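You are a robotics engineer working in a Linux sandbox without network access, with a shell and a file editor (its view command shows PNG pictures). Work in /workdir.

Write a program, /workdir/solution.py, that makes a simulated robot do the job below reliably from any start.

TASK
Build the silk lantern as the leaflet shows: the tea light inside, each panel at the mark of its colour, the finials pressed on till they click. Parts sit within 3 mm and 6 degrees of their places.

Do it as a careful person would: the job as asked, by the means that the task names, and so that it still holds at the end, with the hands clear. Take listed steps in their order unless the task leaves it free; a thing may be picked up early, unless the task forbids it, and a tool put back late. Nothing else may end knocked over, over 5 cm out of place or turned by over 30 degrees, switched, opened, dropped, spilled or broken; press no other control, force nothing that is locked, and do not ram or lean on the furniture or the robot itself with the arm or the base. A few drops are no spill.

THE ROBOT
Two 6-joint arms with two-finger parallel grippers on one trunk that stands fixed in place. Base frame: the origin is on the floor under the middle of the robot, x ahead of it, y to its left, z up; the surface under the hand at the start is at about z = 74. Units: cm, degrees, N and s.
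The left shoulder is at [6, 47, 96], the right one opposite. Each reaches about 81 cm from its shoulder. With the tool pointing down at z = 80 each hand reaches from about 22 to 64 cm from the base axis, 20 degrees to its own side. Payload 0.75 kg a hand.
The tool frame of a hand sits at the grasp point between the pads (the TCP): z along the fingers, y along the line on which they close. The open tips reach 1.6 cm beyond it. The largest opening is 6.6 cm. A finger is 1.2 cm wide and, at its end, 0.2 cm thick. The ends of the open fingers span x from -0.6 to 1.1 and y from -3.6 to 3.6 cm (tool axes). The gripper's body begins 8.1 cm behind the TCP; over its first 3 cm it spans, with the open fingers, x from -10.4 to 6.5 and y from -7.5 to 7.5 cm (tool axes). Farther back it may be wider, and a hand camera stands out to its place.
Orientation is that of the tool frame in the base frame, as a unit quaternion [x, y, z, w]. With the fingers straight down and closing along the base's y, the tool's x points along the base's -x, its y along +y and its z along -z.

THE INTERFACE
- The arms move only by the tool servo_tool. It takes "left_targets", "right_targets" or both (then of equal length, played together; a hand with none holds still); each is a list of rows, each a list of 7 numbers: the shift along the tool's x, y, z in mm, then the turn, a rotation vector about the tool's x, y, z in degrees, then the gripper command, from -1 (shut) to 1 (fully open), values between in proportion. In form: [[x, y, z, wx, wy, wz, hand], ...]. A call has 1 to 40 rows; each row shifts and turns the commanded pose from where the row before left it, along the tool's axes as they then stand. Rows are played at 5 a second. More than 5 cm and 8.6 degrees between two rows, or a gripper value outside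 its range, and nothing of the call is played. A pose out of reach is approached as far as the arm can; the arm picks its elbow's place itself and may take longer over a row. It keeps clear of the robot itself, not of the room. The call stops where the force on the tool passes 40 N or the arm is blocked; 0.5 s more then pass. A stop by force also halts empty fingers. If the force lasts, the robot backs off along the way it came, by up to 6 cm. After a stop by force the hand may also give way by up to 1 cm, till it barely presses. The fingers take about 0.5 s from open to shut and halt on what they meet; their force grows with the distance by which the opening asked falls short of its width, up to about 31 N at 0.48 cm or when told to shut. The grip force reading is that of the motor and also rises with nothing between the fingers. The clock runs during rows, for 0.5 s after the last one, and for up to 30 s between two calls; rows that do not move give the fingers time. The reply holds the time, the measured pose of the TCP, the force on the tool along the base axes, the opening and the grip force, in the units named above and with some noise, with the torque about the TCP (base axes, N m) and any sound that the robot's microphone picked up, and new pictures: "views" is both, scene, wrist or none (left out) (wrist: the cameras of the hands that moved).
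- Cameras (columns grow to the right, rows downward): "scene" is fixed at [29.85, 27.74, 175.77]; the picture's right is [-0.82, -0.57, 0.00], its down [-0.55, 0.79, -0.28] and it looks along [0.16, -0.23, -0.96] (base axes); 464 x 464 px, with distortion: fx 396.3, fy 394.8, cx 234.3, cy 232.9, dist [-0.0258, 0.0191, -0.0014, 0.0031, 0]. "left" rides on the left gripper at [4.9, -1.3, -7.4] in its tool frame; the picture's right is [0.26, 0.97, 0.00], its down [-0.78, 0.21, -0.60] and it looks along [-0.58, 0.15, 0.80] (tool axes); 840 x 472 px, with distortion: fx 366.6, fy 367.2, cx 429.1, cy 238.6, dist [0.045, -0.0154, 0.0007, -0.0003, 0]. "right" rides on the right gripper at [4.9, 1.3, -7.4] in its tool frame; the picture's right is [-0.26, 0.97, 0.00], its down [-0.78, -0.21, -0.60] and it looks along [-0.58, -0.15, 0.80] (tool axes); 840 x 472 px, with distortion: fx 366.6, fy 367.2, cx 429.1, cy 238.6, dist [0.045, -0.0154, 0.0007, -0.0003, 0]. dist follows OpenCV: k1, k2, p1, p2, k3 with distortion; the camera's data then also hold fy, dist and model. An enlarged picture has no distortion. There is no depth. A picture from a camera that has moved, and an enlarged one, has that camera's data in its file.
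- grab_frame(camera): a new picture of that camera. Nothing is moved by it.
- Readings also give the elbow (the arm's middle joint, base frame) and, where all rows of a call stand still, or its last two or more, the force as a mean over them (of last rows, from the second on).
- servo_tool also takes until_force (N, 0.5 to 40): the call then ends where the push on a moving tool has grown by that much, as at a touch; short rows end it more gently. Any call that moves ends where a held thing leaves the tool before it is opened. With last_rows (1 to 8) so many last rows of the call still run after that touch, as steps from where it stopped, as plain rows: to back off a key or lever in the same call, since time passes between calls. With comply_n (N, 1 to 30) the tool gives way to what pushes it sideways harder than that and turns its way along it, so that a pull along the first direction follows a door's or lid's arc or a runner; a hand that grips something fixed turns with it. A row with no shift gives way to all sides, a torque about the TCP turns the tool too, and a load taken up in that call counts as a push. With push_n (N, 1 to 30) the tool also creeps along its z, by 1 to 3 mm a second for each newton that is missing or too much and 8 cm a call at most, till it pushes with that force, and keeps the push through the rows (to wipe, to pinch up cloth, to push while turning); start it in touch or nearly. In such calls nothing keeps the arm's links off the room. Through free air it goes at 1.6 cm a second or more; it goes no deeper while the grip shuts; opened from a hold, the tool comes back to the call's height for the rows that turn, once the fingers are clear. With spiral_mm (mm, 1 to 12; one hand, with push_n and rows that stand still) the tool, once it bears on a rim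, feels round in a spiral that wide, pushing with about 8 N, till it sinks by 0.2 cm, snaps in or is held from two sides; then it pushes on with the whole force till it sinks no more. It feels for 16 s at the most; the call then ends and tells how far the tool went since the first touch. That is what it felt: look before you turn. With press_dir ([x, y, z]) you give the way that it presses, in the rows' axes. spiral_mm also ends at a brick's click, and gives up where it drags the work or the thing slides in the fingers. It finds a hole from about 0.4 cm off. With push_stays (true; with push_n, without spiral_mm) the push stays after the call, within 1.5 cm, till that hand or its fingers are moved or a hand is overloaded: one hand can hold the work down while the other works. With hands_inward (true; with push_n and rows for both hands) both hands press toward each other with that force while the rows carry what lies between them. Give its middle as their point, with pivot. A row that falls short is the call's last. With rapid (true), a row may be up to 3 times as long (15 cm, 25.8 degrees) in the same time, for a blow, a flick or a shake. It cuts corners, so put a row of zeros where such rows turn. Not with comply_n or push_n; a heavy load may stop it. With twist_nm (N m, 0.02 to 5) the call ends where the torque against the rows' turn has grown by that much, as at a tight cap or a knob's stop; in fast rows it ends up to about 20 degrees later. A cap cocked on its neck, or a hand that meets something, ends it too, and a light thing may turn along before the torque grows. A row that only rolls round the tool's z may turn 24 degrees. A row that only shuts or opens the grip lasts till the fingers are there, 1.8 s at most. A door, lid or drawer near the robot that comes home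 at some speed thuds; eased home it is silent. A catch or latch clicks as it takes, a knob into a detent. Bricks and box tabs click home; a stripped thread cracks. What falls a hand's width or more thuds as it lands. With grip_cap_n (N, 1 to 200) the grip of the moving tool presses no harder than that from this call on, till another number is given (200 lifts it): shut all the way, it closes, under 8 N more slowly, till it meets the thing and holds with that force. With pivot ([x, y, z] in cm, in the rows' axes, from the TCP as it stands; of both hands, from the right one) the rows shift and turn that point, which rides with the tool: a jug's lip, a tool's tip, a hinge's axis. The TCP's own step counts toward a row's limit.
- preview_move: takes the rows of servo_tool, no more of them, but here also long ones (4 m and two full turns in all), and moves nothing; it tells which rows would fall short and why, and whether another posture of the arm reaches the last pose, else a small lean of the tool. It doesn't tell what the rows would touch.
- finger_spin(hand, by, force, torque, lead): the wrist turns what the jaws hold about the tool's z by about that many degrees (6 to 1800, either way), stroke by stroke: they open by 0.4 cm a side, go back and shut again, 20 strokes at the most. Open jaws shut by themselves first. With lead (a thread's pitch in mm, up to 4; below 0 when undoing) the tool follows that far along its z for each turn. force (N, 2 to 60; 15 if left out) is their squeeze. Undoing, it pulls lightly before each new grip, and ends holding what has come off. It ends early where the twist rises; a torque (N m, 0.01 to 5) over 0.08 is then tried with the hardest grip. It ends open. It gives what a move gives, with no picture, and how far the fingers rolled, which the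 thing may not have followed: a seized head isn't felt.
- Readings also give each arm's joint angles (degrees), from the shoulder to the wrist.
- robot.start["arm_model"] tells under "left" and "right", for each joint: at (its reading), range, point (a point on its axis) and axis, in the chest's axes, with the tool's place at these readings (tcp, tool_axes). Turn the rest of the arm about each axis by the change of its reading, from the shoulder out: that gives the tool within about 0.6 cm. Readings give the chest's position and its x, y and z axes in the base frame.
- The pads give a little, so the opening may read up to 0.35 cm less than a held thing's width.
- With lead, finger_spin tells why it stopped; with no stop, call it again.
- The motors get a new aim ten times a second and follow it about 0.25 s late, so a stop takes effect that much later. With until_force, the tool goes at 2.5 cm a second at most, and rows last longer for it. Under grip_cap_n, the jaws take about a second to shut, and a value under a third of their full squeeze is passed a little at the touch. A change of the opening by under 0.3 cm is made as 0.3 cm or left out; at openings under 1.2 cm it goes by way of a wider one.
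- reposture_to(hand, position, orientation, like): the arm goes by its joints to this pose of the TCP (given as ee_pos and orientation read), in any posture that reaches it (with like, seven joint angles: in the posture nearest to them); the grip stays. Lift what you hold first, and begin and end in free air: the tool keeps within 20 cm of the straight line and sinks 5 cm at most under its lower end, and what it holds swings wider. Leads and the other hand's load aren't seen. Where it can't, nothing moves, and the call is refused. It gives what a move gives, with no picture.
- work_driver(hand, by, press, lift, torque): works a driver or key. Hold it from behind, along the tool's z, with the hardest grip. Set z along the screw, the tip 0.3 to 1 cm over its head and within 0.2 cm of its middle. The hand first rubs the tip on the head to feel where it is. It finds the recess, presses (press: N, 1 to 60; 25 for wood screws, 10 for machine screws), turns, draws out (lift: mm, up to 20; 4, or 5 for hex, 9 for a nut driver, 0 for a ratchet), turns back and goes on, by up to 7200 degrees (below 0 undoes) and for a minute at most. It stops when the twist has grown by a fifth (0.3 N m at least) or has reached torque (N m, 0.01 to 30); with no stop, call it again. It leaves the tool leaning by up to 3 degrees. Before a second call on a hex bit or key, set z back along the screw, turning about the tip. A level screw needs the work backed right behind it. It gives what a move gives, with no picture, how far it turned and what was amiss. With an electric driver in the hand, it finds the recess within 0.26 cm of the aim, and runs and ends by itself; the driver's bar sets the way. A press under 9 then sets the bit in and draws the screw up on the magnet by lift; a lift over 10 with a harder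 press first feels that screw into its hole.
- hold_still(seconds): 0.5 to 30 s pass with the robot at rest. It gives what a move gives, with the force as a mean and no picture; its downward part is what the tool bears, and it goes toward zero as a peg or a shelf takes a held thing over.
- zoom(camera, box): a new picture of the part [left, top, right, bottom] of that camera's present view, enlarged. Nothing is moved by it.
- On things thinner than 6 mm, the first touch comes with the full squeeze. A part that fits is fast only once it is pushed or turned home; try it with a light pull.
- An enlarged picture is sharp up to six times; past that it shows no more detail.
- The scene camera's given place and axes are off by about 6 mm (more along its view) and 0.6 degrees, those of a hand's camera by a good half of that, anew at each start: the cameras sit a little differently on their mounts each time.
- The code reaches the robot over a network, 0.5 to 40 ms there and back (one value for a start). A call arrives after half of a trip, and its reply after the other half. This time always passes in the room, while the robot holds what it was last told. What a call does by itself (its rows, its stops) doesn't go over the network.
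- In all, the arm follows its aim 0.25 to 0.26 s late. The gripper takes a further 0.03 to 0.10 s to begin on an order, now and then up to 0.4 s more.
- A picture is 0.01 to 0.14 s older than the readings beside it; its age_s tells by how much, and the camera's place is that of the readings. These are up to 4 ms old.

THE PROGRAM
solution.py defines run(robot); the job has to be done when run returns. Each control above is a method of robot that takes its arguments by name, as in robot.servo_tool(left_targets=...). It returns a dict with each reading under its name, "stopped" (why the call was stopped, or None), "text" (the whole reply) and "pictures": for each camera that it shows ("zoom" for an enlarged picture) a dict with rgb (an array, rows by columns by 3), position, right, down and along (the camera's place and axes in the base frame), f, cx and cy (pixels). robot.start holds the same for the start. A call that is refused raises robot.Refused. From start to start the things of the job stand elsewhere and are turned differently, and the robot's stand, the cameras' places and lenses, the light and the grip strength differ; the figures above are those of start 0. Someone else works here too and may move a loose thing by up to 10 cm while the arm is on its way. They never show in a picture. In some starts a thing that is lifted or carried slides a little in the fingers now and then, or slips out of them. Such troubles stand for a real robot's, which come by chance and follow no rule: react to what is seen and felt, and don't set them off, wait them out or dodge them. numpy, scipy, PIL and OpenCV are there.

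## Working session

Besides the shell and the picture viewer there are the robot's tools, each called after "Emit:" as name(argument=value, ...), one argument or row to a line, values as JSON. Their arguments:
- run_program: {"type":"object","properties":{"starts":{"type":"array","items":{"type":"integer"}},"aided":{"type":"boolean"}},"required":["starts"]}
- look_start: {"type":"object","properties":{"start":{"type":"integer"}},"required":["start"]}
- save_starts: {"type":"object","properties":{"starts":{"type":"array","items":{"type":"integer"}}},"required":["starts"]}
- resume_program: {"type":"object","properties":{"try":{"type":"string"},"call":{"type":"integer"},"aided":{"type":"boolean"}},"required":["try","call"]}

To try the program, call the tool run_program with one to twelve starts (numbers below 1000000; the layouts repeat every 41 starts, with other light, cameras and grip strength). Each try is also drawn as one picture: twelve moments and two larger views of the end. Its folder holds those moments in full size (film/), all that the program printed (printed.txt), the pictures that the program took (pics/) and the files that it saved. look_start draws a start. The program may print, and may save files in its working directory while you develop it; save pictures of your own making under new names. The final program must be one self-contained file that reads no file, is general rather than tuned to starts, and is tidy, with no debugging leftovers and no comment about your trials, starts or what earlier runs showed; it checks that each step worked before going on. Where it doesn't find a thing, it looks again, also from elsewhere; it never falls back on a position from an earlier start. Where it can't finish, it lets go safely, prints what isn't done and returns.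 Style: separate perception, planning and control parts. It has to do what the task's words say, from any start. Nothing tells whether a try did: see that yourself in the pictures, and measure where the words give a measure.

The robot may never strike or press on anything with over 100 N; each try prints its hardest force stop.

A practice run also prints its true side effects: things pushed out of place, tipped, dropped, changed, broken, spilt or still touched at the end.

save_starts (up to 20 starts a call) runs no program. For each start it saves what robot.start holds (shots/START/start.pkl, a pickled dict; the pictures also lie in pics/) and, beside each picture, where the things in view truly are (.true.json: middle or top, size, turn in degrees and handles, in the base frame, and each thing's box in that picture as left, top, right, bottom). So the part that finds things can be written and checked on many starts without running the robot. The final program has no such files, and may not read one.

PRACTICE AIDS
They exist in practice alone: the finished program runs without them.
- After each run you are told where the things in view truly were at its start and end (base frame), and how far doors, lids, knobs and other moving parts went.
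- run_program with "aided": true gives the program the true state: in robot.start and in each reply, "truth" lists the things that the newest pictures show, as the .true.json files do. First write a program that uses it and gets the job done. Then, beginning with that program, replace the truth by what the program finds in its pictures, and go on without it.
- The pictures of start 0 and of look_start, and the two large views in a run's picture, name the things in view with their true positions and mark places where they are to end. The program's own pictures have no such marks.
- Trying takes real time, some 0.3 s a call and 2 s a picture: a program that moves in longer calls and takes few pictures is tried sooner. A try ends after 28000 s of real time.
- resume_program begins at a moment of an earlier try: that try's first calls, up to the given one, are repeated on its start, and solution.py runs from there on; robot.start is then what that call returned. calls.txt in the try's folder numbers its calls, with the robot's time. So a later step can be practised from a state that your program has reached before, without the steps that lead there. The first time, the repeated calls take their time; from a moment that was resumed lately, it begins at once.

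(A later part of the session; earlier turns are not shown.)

View /workdir/tmp/sheet_a.png

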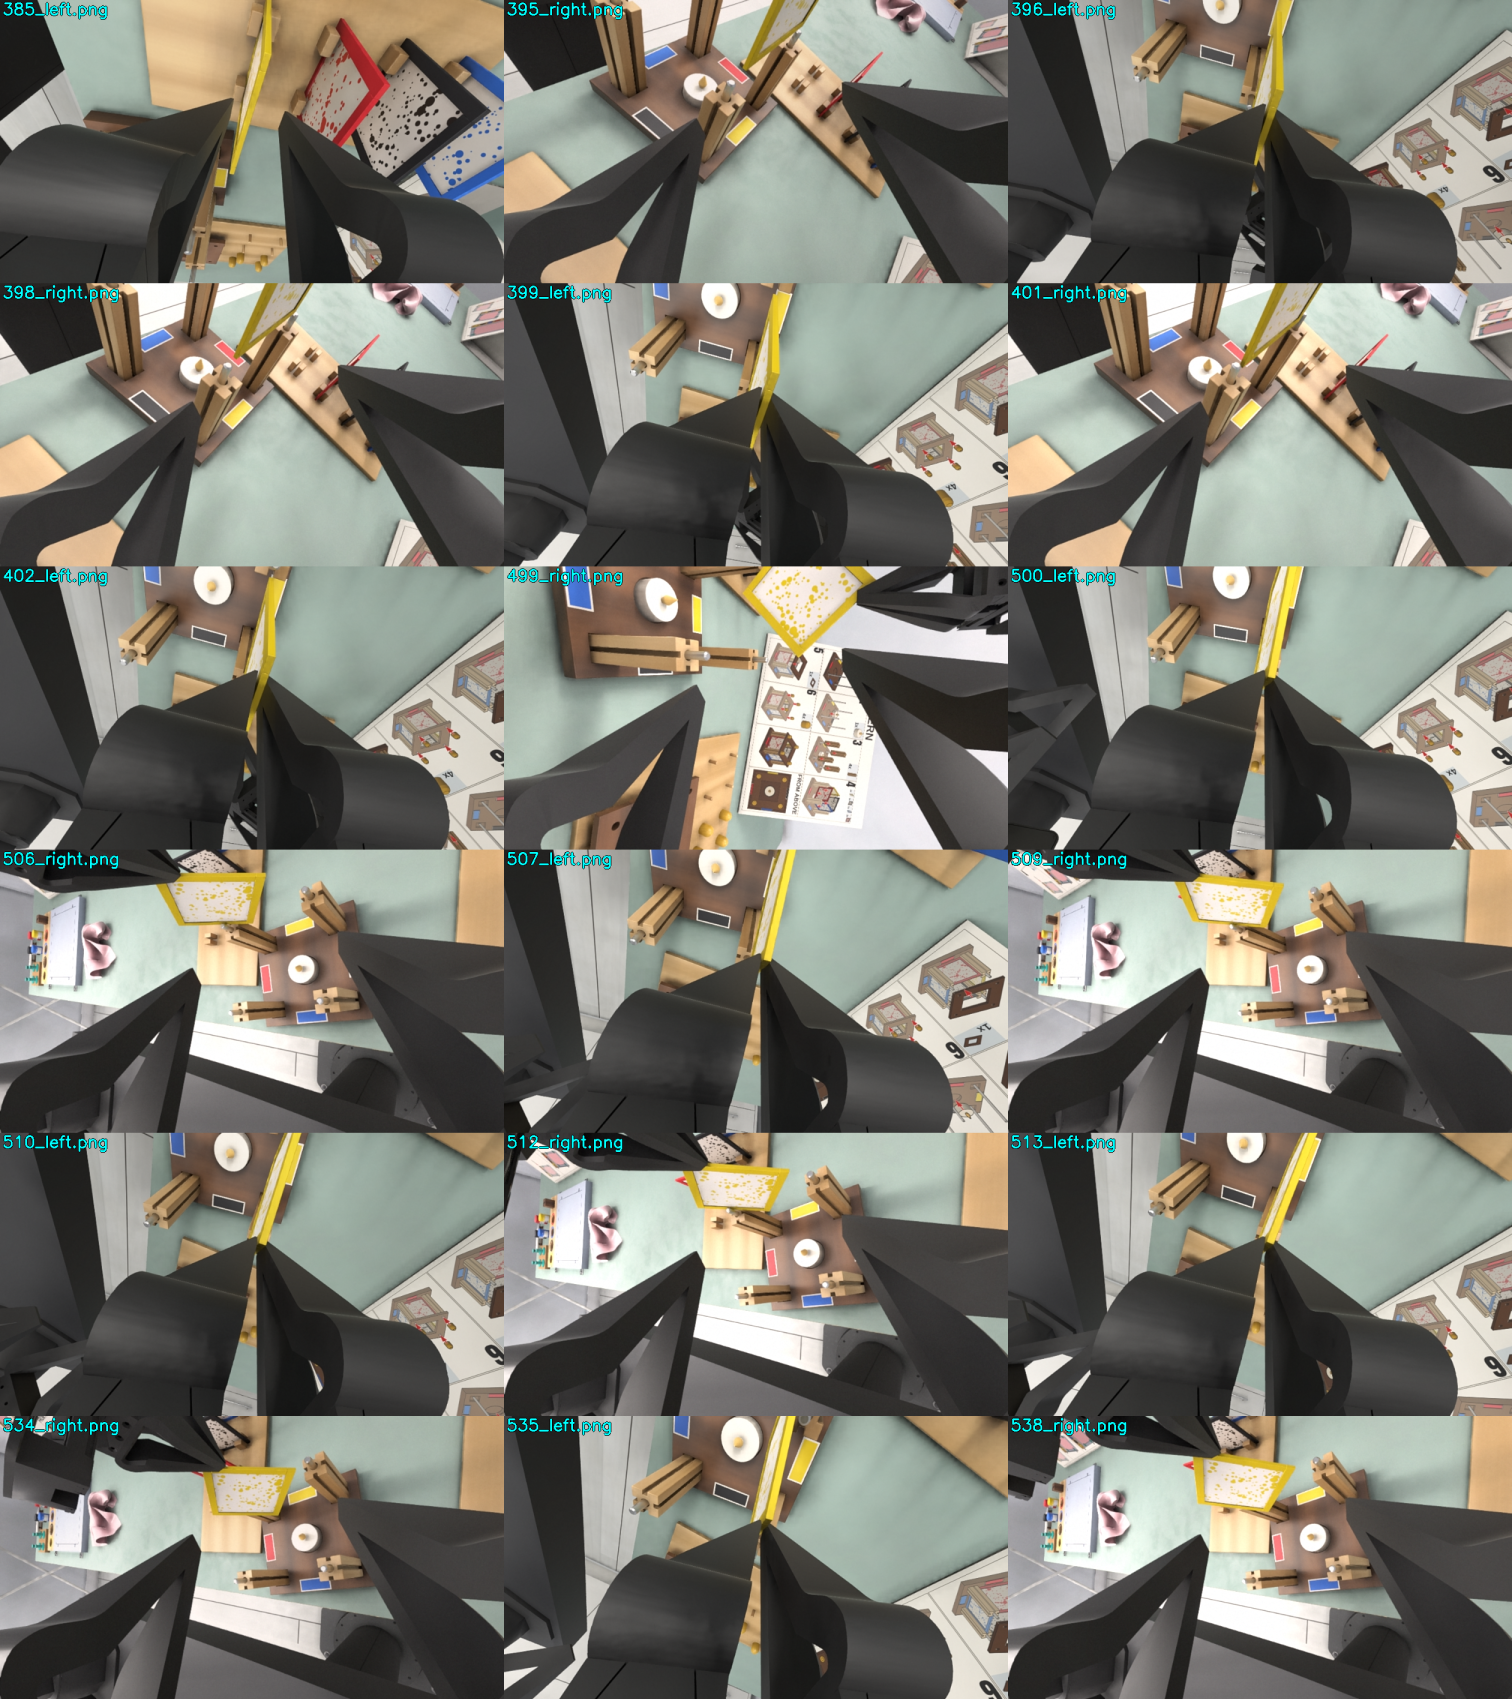

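View /workdir/tmp/sheet.png

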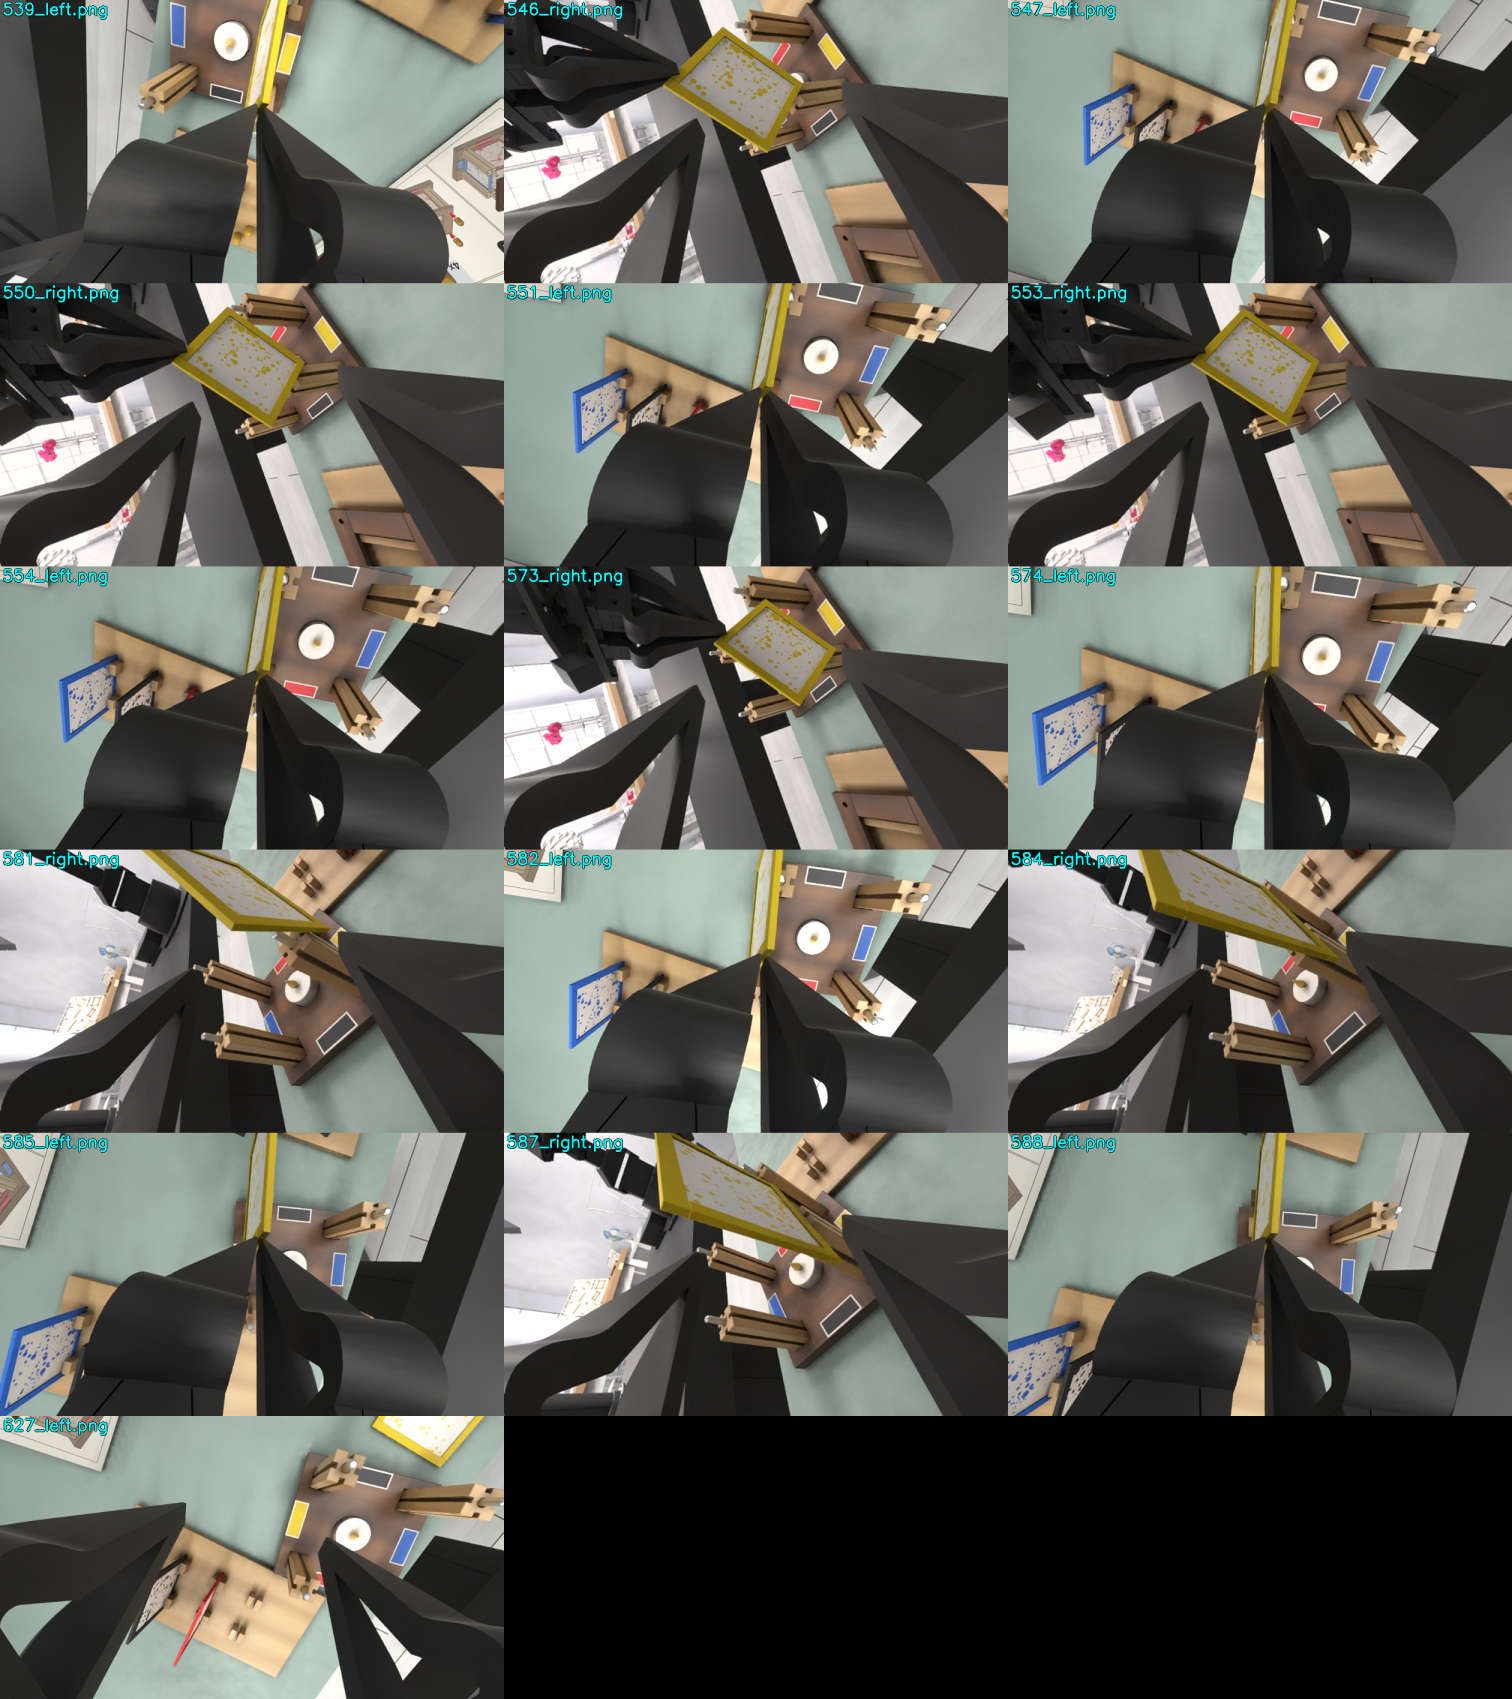

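```bash
cd /workdir; for r in runs/0[3-4]*; do grep -h "^Trouble\|^Not done\|^Giving" $r/printed.txt 2>/dev/null | sort -u | sed "s|^|$(basename $r) |"; done > tmp/all_tr.txt; cut -d' ' -f2- tmp/all_tr.txt | grep ^Trouble | sed 's/yellow \|red \|blue \|black //' | sort | uniq -c | sort -rn; grep "slipped\|moved in\|settle" tmp/all_tr.txt | cut -c1-110; ls -d runs/0[3-4]* | wc -l; cat dev/mk.sh; cat dev/rec.py
```

```text
     19 Trouble: no way to bring a panel to its place
     17 Trouble: the base is not where it was
     11 Trouble: the panel is not where it was
     10 Trouble: no way to bring a tea light to its place
      7 Trouble: the finial is not where it was
      7 Trouble: the arm met something on its way
      7 Trouble: no way to bring a post to its place
      7 Trouble: forced
      6 Trouble: out of reach
      6 Trouble: no clear way
      5 Trouble: the hand does not settle
      4 Trouble: the top frame has slipped out of the fingers
      4 Trouble: no way to bring a finial to its place
      3 Trouble: the panel has moved in the fingers
      2 Trouble: the tea light has moved in the fingers
      2 Trouble: the panel is not to be found
      2 Trouble: the panel has slipped out of the fingers
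      2 Trouble: the base lies otherwise than it seemed
      2 Trouble: the base is not to be found
      2 Trouble: no way to bring a top frame to its place
      1 Trouble: the post is not where it was
      1 Trouble: the post has slipped out of the fingers
      1 Trouble: the light is not to be found
      1 Trouble: the frame is not to be found
      1 Trouble: the finial lies otherwise than it seemed
      1 Trouble: the finial does not go in
      1 Trouble: the fingers missed the panel
030_start5052 Trouble: the red panel has slipped out of the fingers
030_start5073 Trouble: the hand does not settle
030_start5073 Trouble: the top frame has slipped out of the fingers
030_start5079 Trouble: the hand does not settle
032_start6179 Trouble: the top frame has slipped out of the fingers
032_start6181 Trouble: the post has slipped out of the fingers
032_start6190 Trouble: the top frame has slipped out of the fingers
035_start6150 Trouble: the blue panel has moved in the fingers
035_start6150 Trouble: the hand does not settle
035_start6183 Trouble: the tea light has moved in the fingers
035_start6190 Trouble: the hand does not settle
035_start6190 Trouble: the yellow panel has moved in the fingers
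049_start7220 Trouble: the top frame has slipped out of the fingers
049_start7223 Trouble: the tea light has moved in the fingers
049_start7224 Trouble: the hand does not settle
049_start7224 Trouble: the yellow panel has moved in the fingers
049_start7224 Trouble: the yellow panel has slipped out of the fingers
128
#!/bin/bash
# builds a development solution.py
cd /workdir
cat src/*.py dev/rec.py > solution.py
cat >> solution.py <<EOT

def run(robot):
    r=REC[0]=Recorder(robot);hooks()
    S=int(os.getcwd().split('start')[-1])
    if 1000<=S<3000 or 4000<=S<5000:
        to_do=Builder.to_do;Builder.to_do=lambda s:[t for t in to_do(s) if t[0].kind in (("finial",) if S<2000 else ("post","panel") if S<3000 else ("post","frame","finial"))]
    if 8000<=S<9000:
        carrying=Planner.carrying;left={'light':0,'post':2,'panel':2,'frame':0,'finial':0,'black panel':2}
        def failing(s,thing,goals):
            k=thing.name if thing.name in left else thing.kind
            if s.scene.holder(thing) and len(goals)==1 and goals[0] is not thing.origin and left[k]:left[k]-=1;raise Trouble('forced')
            return carrying(s,thing,goals)
        Planner.carrying=failing
    try:
        b=Builder(r);b.build();b.finish()
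    except Exception:traceback.print_exc(file=open('notes.txt','a'));print('EXC')
    finally:r.save()
EOT
python -c "import solution"

import pickle, time, os, io, traceback
class Recorder:
    """Development wrapper: logs every call with its pictures."""
    def __init__(s,robot):
        s.r=robot; s.Refused=robot.Refused; s.start=robot.start; s.log=[]; s.t0=time.time(); s.inside=0; s.first=0; s.npic=0; s.keep('start',{},robot.start)
    def keep(s,name,kw,rep):
        d={k:v for k,v in rep.items() if k!='pictures'}
        d['pictures']={c:{**{k:v for k,v in p.items() if k!='rgb'},'file':os.path.abspath('raw_%04d_%s.png'%(s.first+len(s.log),c))} for c,p in rep.get('pictures',{}).items()}
        for c,p in rep.get('pictures',{}).items():cv2.imwrite(d['pictures'][c]['file'],p['rgb'][:,:,::-1],[cv2.IMWRITE_PNG_COMPRESSION,1])
        s.log.append((name,kw,d)); s.last=d
    def __getattr__(s,name):
        def call(**kw):
            t=time.time(); rep=getattr(s.r,name)(**kw); rep['real']=time.time()-t; s.inside+=rep['real']; s.keep(name,kw,rep); s.npic+=len(rep.get('pictures',{}))
            if rep.get('stopped'):say('STOPPED',rep['stopped'])
            extra=[l for l in rep['text'].split('\n') if not l.startswith(('t:','left','right','chest','stopped','stops so far'))]
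            extra+=[l for l in rep['text'].split('\n') if 'out of reach' in l]
            if extra:say('TEXT',*extra)
            if rep.get('t',0)>4500:raise SystemError('time cap')
            return rep
        return call
    def count(s):return s.first+len(s.log)-1
    def save(s):
        pickle.dump(s.log,open('log.pkl','wb')); print('calls',s.count(),'pictures',s.npic,'t',s.last.get('t'),'real %.0f s, in calls %.0f s'%(time.time()-s.t0,s.inside))
REC=[None]
def say(*w):
    r=REC[0]
    with open('notes.txt','a') as f:print('%d t%s'%(r.count(),r.last.get('t')) if r else '',*[np.array2string(x,precision=2,suppress_small=True,max_line_width=200).replace('\n','') if isinstance(x,np.ndarray) else round(float(x),2) if isinstance(x,float) else x for x in w],file=f)
class Saver(pickle.Pickler):
    def persistent_id(s,o):
        if isinstance(o,Recorder):return ('robot',)
        if isinstance(o,type) and globals().get(o.__name__) is o and o is not Rotation:return ('class',o.__name__)
    def reducer_override(s,o):
        if type(o).__name__=='View':
            d={k:v for k,v in vars(o).items() if k not in('linear','distances')};d['distances']=None
            return copyreg.__newobj__,(type(o),),d
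        return NotImplemented
import copyreg
class Loader(pickle.Unpickler):
    def persistent_load(s,p):return REC[0] if p[0]=='robot' else globals()[p[1]]
def checkpoint(b,tag):
    n=REC[0].count();say('CHECKPOINT',tag)
    with open('state_%d.pkl'%n,'wb') as f:Saver(f).dump(b)
def restore(path):
    b=Loader(open(path,'rb')).load()
    for v in [*b.views,*b.eyes.lenses.values()]:v.linear=(65535*(np.arange(256)/255)**2.2).astype(np.uint16)[v.rgb]
    for v in b.eyes.lenses.values():
        if not hasattr(v,'reference'):v.reference=(cv2.transform(v.log_rgb(),FEATURES)-v.colour)[0,0].astype(np.float32)
    if REC[0]:REC[0].first=int(path.split('_')[-1][:-4])
    return b
def overlay(eyes,view,thing,fitter,fit):
    if not getattr(eyes,'tracing',0):return
    sc=eyes.scene;cam=view.limb.camera
    if not hasattr(view,'canvas'):view.canvas=view.rgb[:,:,::-1].copy();view.number=getattr(view,'shot',REC[0].count())
    if fit:
        fitter.refine(fit.pose,fit.pose,np.eye(6)*1e-10)
        for p,h in zip(*fitter.debug[:2]):cv2.circle(view.canvas,tuple(np.round(p*16).astype(int).tolist()),12,(0,255,0) if h>.4 else (0,0,255),-1,cv2.LINE_AA,4)
        e=step_between(thing.pose(),cam.pose()@fit.pose)
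        say('  fit',thing.name,'m %.2f seen %.0f like %.2f sur %.0f'%(fit.matched,fit.seen,fitter.likeness(fit.pose[None],True)[0][0],sc.surprise(cam,thing,fit)),np.r_[e[:3]*10,e[3:]/DEG].round(1))
    else:say('  fit',thing.name,'none')
    cv2.imwrite('fit_%04d.jpg'%view.number,view.canvas)
def hooks():
    Arm.note=lambda s,*w:say(*w);Builder.note=lambda s,*w:checkpoint(s,'') if w[0]=='CHECKPOINT' else say(*w);Eyes.note=overlay;track=Eyes.track
    def traced(s,*a,**k):
        s.tracing=1
        try:return track(s,*a,**k)
        finally:s.tracing=0
    Eyes.track=traced
    play=Arm.play
    def played(s,commands,**o):
        c,j=s.command,s.limb.joints;r=play(s,commands,**o)
        if 0:say('  J',len(commands),'cmd',(s.command-c)/DEG,'got',(s.limb.joints-j)/DEG,'lag',(s.command-s.limb.joints)/DEG)
        return r
    Arm.play=played
def truth_of(name):
    return [t for t in REC[0].last.get('truth',[]) if name in t['name']]
_hooks=hooks
def hooks():
    _hooks();snap=Builder.snap
    def snapped(s,limb):
        v=snap(s,limb);v.shot=REC[0].count();return v
    Builder.snap=snapped
def tilt_of(pose):return np.arccos(np.clip(pose[2,2],-1,1))
```

```bash
cd /workdir; cat src/b_shapes.py; sed -n 400,500p runs/049_start7224/calls.txt | awk '{printf "%s:%s ", $1,$2}'
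```

```text
# =============================================================================
# Shapes
# =============================================================================

TABLE = 74.0
PLATE_TOP, RECESS, SEAT, ROD_TOP, ROD_SPOT = 1.8, 1.2, 1.4, 12.65, 5.0
POST_HEIGHT, PANEL_HEIGHT, PANEL_HALF = 9.5, 9.0, 4.25
FRAME_THICK, BOARD_THICK, RAIL_HEIGHT, FINIAL_HEIGHT = 0.8, 0.8, 1.2, 2.1
# The board in which the panels stand: its box, and how far its last panel is from its middle.
RACK, RACK_END = np.array([(0, 0, BOARD_THICK / 2), (14, 7.5, BOARD_THICK / 2)]), 10.9
COLOURS = ("yellow", "red", "black", "blue")

# Directions in log RGB in which a material stands out from what is around it.
BRIGHT = np.ones(3) / 3
STANDS_OUT = {"gold": np.array([.5, .3, -.8]), "yellow": np.array([.3, .5, -.8]),
              "red": np.array([.8, -.6, -.2]), "blue": np.array([-.7, -.1, .8]),
              "black": -BRIGHT}
ANY = np.zeros(3)


def square(half, x=0., y=0., half_y=None):
    return np.array([[1, -1], [1, 1], [-1, 1], [-1, -1]]) * [half, half_y or half] + [x, y]


class Shape:
    """A thing's edges, coloured spots and solid boxes, in its own frame.

    Each edge sample knows the two faces that meet there, which tell from where it is seen,
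    and may know on which side of it the colour is stronger in the direction of its key.
    """

    SPACING = 0.2
    FIELDS = ("point", "tangent", "face1", "face2", "side", "key", "crease", "length", "line")

    def __init__(self, turns=1, flips=False, height=0.):
        self.rows, self.boxes, self.spots = [], [], []
        self.round, self.height = turns > 4, height
        upends = [np.eye(4), pose_of(EZ * height, turn(EX * np.pi))][:1 + flips]
        self.symmetries = np.array([upend @ spin(EZ, 2 * np.pi * k / turns)
                                    for upend in upends for k in range(turns)])

    def edge(self, start, end, face1, face2, key=ANY, side=None, crease=True, line=None):
        start, end = np.array(start, float), np.array(end, float)
        length = norm(end - start)
        count = int(np.ceil(length / self.SPACING))
        side = -(face1 + face2) if side is None else side
        line = len(self.rows) if line is None else line
        for part in (np.arange(count) + .5) / count:
            self.rows.append((start + part * (end - start), (end - start) / length, face1, face2,
                              side, key, crease, length / count, line))

    def prism(self, outline, bottom, top, frame=np.eye(4), key=ANY, crease=True, foot=True):
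        """Edges of an upright prism; its outline runs anticlockwise, a hole's clockwise."""
        corners, up = carry(frame, np.c_[outline, np.zeros(len(outline))]), frame[:3, 2]
        walls = np.cross(np.roll(corners, -1, axis=0) - corners, up)
        walls /= norm(walls, axis=1, keepdims=True)
        for i, (a, b) in enumerate(zip(corners, np.roll(corners, -1, axis=0))):
            self.edge(a + top * up, b + top * up, up, walls[i], key, crease=crease)
            if foot:
                self.edge(a + bottom * up, b + bottom * up, -up, walls[i], key, crease=crease)
            if np.cross(walls[i - 1], walls[i]) @ up > 0:
                self.edge(a + bottom * up, a + top * up, walls[i - 1], walls[i], key,
                          crease=crease)

    def decal(self, corners, face, key):
        """A flat outline, anticlockwise about its face, with the key stronger inside."""
        for a, b in zip(corners, np.roll(corners, -1, axis=0)):
            self.edge(a, b, face, face, key, side=np.cross(face, b - a))

    def ring(self, centre, radius, face, key=ANY):
        angles = np.linspace(0, 2 * np.pi, 12 + int(20 * radius), endpoint=False)
        across = turn(EX * np.pi) if face[2] < 0 else np.eye(3)
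        corners = centre + radius * 1.005 * np.c_[np.cos(angles), np.sin(angles), 0 * angles] @ across
        first = len(self.rows)
        for i, (a, b) in enumerate(zip(corners, np.roll(corners, -1, axis=0))):
            self.edge(a, b, face, face, key, np.cross(face, b - a), line=first + 4 * i // len(angles))

    def lathe(self, profile, x=0., y=0., key=ANY, creases=(), sides=48):
        """A turned body; the profile lists (radius, height) from the bottom up."""
        profile, first = np.array(profile, float), len(self.rows)
        slopes = np.diff(profile, axis=0)
        slopes /= norm(slopes, axis=1, keepdims=True)

        def at(i, angle):
            return [x + profile[i, 0] * np.cos(angle), y + profile[i, 0] * np.sin(angle), profile[i, 1]]

        def face(i, angle):
            return np.array([slopes[i, 1] * np.cos(angle), slopes[i, 1] * np.sin(angle), -slopes[i, 0]])

        half = np.pi / sides
        for angle in np.arange(sides) * 2 * half:
            for i in range(len(slopes)):
                if slopes[i, 1] > 0:
                    self.edge(at(i, angle), at(i + 1, angle), face(i, angle - half),
                              face(i, angle + half), key, crease=False)
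                if i:
                    self.edge(at(i, angle), at(i, angle + 2 * half), face(i - 1, angle + half),
                              face(i, angle + half), key, crease=i in creases,
                              line=first + 4 * i + int(angle / np.pi * 2))

    def box(self, centre, half, frame=np.eye(4)):
        self.boxes.append((carry(frame, centre), np.abs(frame[:3, :3] @ half)))

    def paint(self, material, points, face=ANY):
        self.spots += [(point, face, material) for point in np.array(points, float)]

    def finish(self):
        for name, column in zip(self.FIELDS, zip(*self.rows)):
            setattr(self, name, np.array(column))
        if self.spots:
            self.spot, self.facing, self.material = map(np.array, zip(*self.spots))
        self.boxes = np.array(self.boxes).reshape(-1, 2, 3)
        low, high = self.point.min(axis=0), self.point.max(axis=0)
        self.middle, self.radius = (low + high) / 2, norm(high - low) / 2
        return self


QUARTERS = [spin(EZ, k * np.pi / 2) for k in range(4)]

# The order of the leaflet, and where the parts belong in the frame of the base.
STEPS = ("base", "light", "post", "panel", "frame", "finial")
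SEATS = {"light": [pose_of(EZ * RECESS)],
         "post": [quarter @ pose_of((ROD_SPOT, ROD_SPOT, SEAT)) for quarter in QUARTERS],
         "panel": [quarter @ flat_pose(ROD_SPOT, 0, PLATE_TOP, np.pi / 2) for quarter in QUARTERS],
         "frame": [pose_of(EZ * (SEAT + POST_HEIGHT))],
         "finial": [quarter @ pose_of((ROD_SPOT, ROD_SPOT, SEAT + POST_HEIGHT + FRAME_THICK))
                    for quarter in QUARTERS]}


def at_height(outline, z):
    return np.c_[outline, np.full(len(outline), z)]


def base_shape():
    shape = Shape(4)
    shape.prism(square(7.4), 0, PLATE_TOP)
    shape.box((0, 0, PLATE_TOP / 2), (7.4, 7.4, PLATE_TOP / 2))
    for quarter in QUARTERS:
        mark = PLATE_TOP + .03
        shape.decal(carry(quarter, at_height(square(.85, 6.45, 0, 2.15), mark)), EZ, BRIGHT)
        shape.decal(carry(quarter, at_height(square(.7, 6.45, 0, 2.0), mark)), EZ, -BRIGHT)
        shape.decal(carry(quarter, at_height(square(1.18, ROD_SPOT, ROD_SPOT), PLATE_TOP)), EZ, ANY)
        x, y, _ = carry(quarter, (ROD_SPOT, ROD_SPOT, 0))
        shape.lathe([(.3, PLATE_TOP), (.3, ROD_TOP - .1), (.2, ROD_TOP), (0, ROD_TOP)], x, y,
                    creases=(2,), sides=20)
        shape.box((x, y, ROD_TOP / 2), (.26, .26, ROD_TOP / 2))
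        shape.paint("brown", carry(quarter, at_height(
            [(3, 0), (2.5, 2.5), (6.7, 3), (6.7, -3), (6.8, 6.8), (0.8, 0.8)], PLATE_TOP)))
        shape.paint("not brown", carry(quarter, [(6.45, 0, mark), (6.45, 1.2, mark), (6.45, -1.2, mark)]))
    return shape.finish()


def post_shape():
    shape, half, groove, core = Shape(4, True, POST_HEIGHT), 1.1, .21, .7
    side = at_height([(half, -half), (half, -groove), (core, -groove), (core, groove), (half, groove)], 0)
    outline = np.vstack([carry(quarter, side) for quarter in QUARTERS])[:, :2]
    shape.prism(outline, 0, POST_HEIGHT)
    shape.box((0, 0, POST_HEIGHT / 2), (core, core, POST_HEIGHT / 2))
    for z, face in ((POST_HEIGHT, EZ), (0, -EZ)):
        shape.ring(EZ * z, .37, face, -BRIGHT)
        shape.paint("shade", [(0, 0, z)] * 2, face)
        shape.paint("wood", at_height(square(.7), z), face)
    for quarter in QUARTERS:
        wing, face = (half - groove) / 2, quarter[:3, 0]
        shape.box((half - wing, half - wing, POST_HEIGHT / 2), (wing, wing, POST_HEIGHT / 2), quarter)
        for z in (2, 5, 8):
            shape.paint("wood", carry(quarter, [(half, .65, z), (half, -.65, z)]), face)
            shape.paint("shade", carry(quarter, [(half - .1, 0, z)]), face)
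    return shape.finish()


def panel_shape(colour):
    shape, middle, border = Shape(2, False, PANEL_HEIGHT), PANEL_HEIGHT / 2, .8
    upright = spin(EX, np.pi / 2)
    shape.prism(square(PANEL_HALF, 0, middle, middle), -.15, .15, upright, STANDS_OUT[colour], False)
    for frame in (upright, spin(EZ, np.pi) @ upright):
        window = at_height(square(PANEL_HALF - border, 0, middle, middle - border), .15)
        shape.decal(carry(frame, window), frame[:3, 2], -STANDS_OUT[colour])
    shape.box((0, 0, middle), (PANEL_HALF, .15, middle))
    rim, top = PANEL_HALF - border / 2, PANEL_HEIGHT - border / 2
    shape.paint(colour, [(x, 0, top) for x in np.linspace(-rim, rim, 7)])
    shape.paint(colour, [(x, 0, z) for x in (-rim, rim) for z in (3, 5, 7)])
    shape.paint("not " + colour, [(x, y, PANEL_HEIGHT + .5) for x in (-2, 2) for y in (-1, 1)])
    return shape.finish()


def frame_shape():
    shape = Shape(4, False, FRAME_THICK)
    shape.prism(square(6.6), 0, FRAME_THICK)
    shape.prism(square(3.6)[::-1], 0, FRAME_THICK)
    for quarter in QUARTERS:
        shape.ring(carry(quarter, (ROD_SPOT, ROD_SPOT, FRAME_THICK)), .38, EZ)
        shape.box((5.1, 0, FRAME_THICK / 2), (1.5, 6.6, FRAME_THICK / 2), quarter)
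        shape.paint("brown", carry(quarter, at_height(
            [(4.2, 0), (6, 0), (4.2, 3), (6, 3), (4.2, -3), (6, -3), (6, 6)], FRAME_THICK)))
        shape.paint("not brown", carry(quarter, at_height([(2.2, 0), (2, 2)], FRAME_THICK)))
    return shape.finish()


def rails_shape():
    """The two rails on which the top frame comes, in the axes of that frame."""
    shape = Shape()
    for y in (-2.5, 2.5):
        shape.prism(square(7, 0, y, .5), -RAIL_HEIGHT, 0, foot=False)
        shape.box((0, y, -RAIL_HEIGHT / 2), (7, .5, RAIL_HEIGHT / 2))
    return shape.finish()


def finial_shape():
    shape = Shape(24, False, FINIAL_HEIGHT)
    shape.lathe([(0, 0), (.89, 0), (.89, 1.4), (.75, 1.8), (.4, FINIAL_HEIGHT), (0, FINIAL_HEIGHT)],
                key=STANDS_OUT["gold"], creases=(1, 4))
    shape.ring(EZ * 0, .35, -EZ, -BRIGHT)
    shape.box((0, 0, 1.0), (.7, .7, 1.0))
    shape.paint("gold", [(0, 0, .5), (0, 0, 1), (0, 0, 1.6), *at_height(square(.4), 1)])
    return shape.finish()


def light_shape():
    shape = Shape(24, False, 1.9)
    shape.lathe([(0, 0), (1.9, 0), (1.9, 1.9), (0, 1.9)], creases=(1, 2))
    shape.box((0, 0, .95), (1.4, 1.4, .95))
    shape.box((0, 0, 2.8), (.3, .3, 1.0))
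    shape.paint("flame", [(0, 0, 2.7), (0, 0, 3.1)])
    shape.paint("white", [*at_height(square(.9), 1.9), *at_height(square(1.1), .8)])
    return shape.finish()


RAILS = rails_shape()


class Gripper:
    """The hand in its tool frame."""

    TIP, PAD_MIDDLE, OPEN = 1.65, .3, 6.6
    # A finger from its tip to its knuckle: z, the least and the greatest x, its thickness.
    FINGER = np.array([(TIP, -.2, .8, .2), (-4.1, -2.25, 2.0, 2.6)])
    KNUCKLE = np.array([(-4.1, -2.25, 2.0, 2.6), (-4.7, -2.5, 2.8, 2.6), (-5.3, -2.7, 3.05, 2.6),
                        (-6.2, -3.0, 2.8, 2.6)])
    # The edges of a finger that its camera sees, and the side on which the finger lies.
    EDGES = (((.789, .195, TIP), (1.646, 1.93, -2.5), -EX), ((-.15, 0, TIP), (.75, 0, TIP), -EZ),
             ((-.19, -.015, TIP), (-1.663, .389, -2.5), EY))
    # Centres and half sizes of the rail, the camera, the bracket opposite it and the wrist.
    BODY = np.array([((0, 0, -8.9), (2.0, 7.5, 1.4)), ((4.9, 0, -8.4), (1.7, 2.8, 1.6)),
                     ((-6.5, 0, -11.8), (3.9, 3.2, 2.3)), ((0, 0, -15), (4, 4, 5))])
    # The corners that come lowest when the hand leans back.
    BACK = np.array([(x, y, z, 1) for x, z in ((-10.4, -9.5), (-10.4, -11.8), (-10.4, -14.1), (6.6, -6.8), (6.6, -10))
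                     for y in (-3.2, 3.2)])

    @staticmethod
    def corners(sections, gap, side):
        return np.array([(x, side * (gap / 2 + y), z) for z, low, high, thick in sections
                         for x in (low, high) for y in (0, thick)])

    @classmethod
    def shape(cls, gap):
        shape = Shape()
        for mirror in ((1, 1, 1), (1, -1, 1)):
            for start, end, into in cls.EDGES:
                shape.edge((start + EY * gap / 2) * mirror, (end + EY * gap / 2) * mirror,
                           EX - EZ, EX - EZ, -BRIGHT, side=into * mirror)
        return shape.finish()

    @classmethod
    def boxes(cls, gap):
        return np.concatenate([cls.BODY, [((.3, side * (gap / 2 + half), z), (2 * half, half, 2.3))
                                          for side in (1, -1) for z, half in ((-.7, .8), (-5.3, 1.4))]])

    @classmethod
    def balls(cls, gap):
        """Balls (x, y, z, radius) that line the hand, with the room to be left around it."""
        sections = np.vstack([cls.FINGER, cls.KNUCKLE[1:]])[::-1]
        balls = []
        for z in np.arange(cls.TIP, -7, -.55):
            low, high, thick = (np.interp(z, sections[:, 0], sections[:, k]) for k in (1, 2, 3))
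            room = min(.03 + .1 * (cls.TIP - z), .45)
            balls += [(x, side * (gap / 2 + y), z, room) for side in (1, -1) for y in (0, thick)
                      for x in np.linspace(low, high, 2 + int((high - low) / .8))]
        return np.vstack([balls] + [box_balls(centre, half - .5, 1.3, .9) for centre, half in cls.BODY])


def box_balls(centre, half, spacing, radius):
    """Balls on the surface of a box."""
    axes = [np.linspace(-1, 1, 2 + int(2 * size / spacing)) for size in half]
    grid = np.stack(np.meshgrid(*axes), axis=-1).reshape(-1, 3)
    points = centre + half * grid[np.abs(grid).max(axis=1) == 1]
    return np.c_[points, np.full(len(points), radius)]
400:649.4 401:650.1 402:650.8 403:651.6 404:652.3 405:653.7 406:654.9 407:655.6 408:656.4 409:657.1 410:657.8 411:658.6 412:659.3 413:660.0 414:661.2 415:662.3 416:663.1 417:663.8 418:664.5 419:665.3 420:666.0 421:666.7 422:667.5 423:668.2 424:668.9 425:669.7 426:670.4 427:671.8 428:672.9 429:673.6 430:674.4 431:675.1 432:675.8 433:676.6 434:677.3 435:678.0 436:678.8 437:679.9 438:681.1 439:681.8 440:682.5 441:683.3 442:684.1 443:684.9 444:685.6 445:686.3 446:687.1 447:687.8 448:688.5 449:689.7 450:690.8 451:696.2 452:704.8 453:709.8 454:715.4 455:716.2 456:716.9 457:719.1 458:724.8 459:730.4 460:735.8 461:736.5 462:737.3 463:739.9 464:740.7 465:741.4 466:743.3 467:744.1 468:744.8 469:747.1 470:748.2 471:749.0 472:749.7 473:750.4 474:751.2 475:752.7 476:753.8 477:754.6 478:755.3 479:756.0 480:756.8 481:757.5 482:758.3 483:759.0 484:760.0 485:761.0 486:761.9 487:763.0 488:763.8 489:764.6 490:767.4 491:769.2 492:769.9 493:770.7 494:772.7 495:773.8 496:779.3 497:787.9 498:792.7 499:799.9 500:800.6 
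```

```bash
cd /workdir; for r in 030_start5073 030_start5079 035_start6150 035_start6190 030_start5052 035_start6183; do echo == $r; ls runs/$r | grep -v "raw_\|fit_\|state_" | tr '\n' ' '; echo; grep -n "TROUBLE" runs/$r/notes.txt | head -5; done; df -h /workdir | tail -1; cat dev/br.sh
```

```text
== 030_start5073
calls.txt film.png log.pkl notes.txt printed.txt solution.py 
6:45 t129.3 TROUBLE the base is not where it was
558:576 t861.7 TROUBLE the hand does not settle
835:780 t1154.7 TROUBLE the arm met something on its way
839:784 t1174.0 TROUBLE the top frame has slipped out of the fingers
== 030_start5079
calls.txt film.png log.pkl notes.txt printed.txt solution.py 
478:504 t826.1 TROUBLE the hand does not settle
== 035_start6150
calls.txt film.png log.pkl notes.txt printed.txt solution.py 
695:664 t1014.0 TROUBLE the hand does not settle
706:671 t1040.4 TROUBLE the blue panel has moved in the fingers
== 035_start6190
calls.txt film.png log.pkl notes.txt printed.txt solution.py 
498:523 t781.3 TROUBLE the hand does not settle
510:529 t804.7 TROUBLE the yellow panel has moved in the fingers
521:535 t825.4 TROUBLE the yellow panel has moved in the fingers
670:669 t960.9 TROUBLE the hand does not settle
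767:737 t1043.9 TROUBLE no way to bring a red panel to its place
== 030_start5052
calls.txt film.png log.pkl notes.txt printed.txt solution.py 
563:538 t870.4 TROUBLE the red panel has slipped out of the fingers
== 035_start6183
calls.txt film.png log.pkl notes.txt printed.txt solution.py 
31:70 t190.5 TROUBLE the tea light has moved in the fingers
1084:1005 t1514.0 TROUBLE the finial is not where it was
/dev/vda        252G   26G   57G  31% /
for r in "$@"; do echo == $r; grep -E "TROUBLE|PLAN|slide|STOP|DRAW|EXC|Error" $r/notes.txt | awk '{ if($3=="PLAN"){printf "%s:%s ",$1,$4} else if($3=="slide"){printf "SLIDE-%s%s,%s,%s ",substr($4,1,1),$5,$6,$7} else {$2="";printf "!%s! ",substr($0,1,70)} }' | cut -c1-1200; echo; done
```

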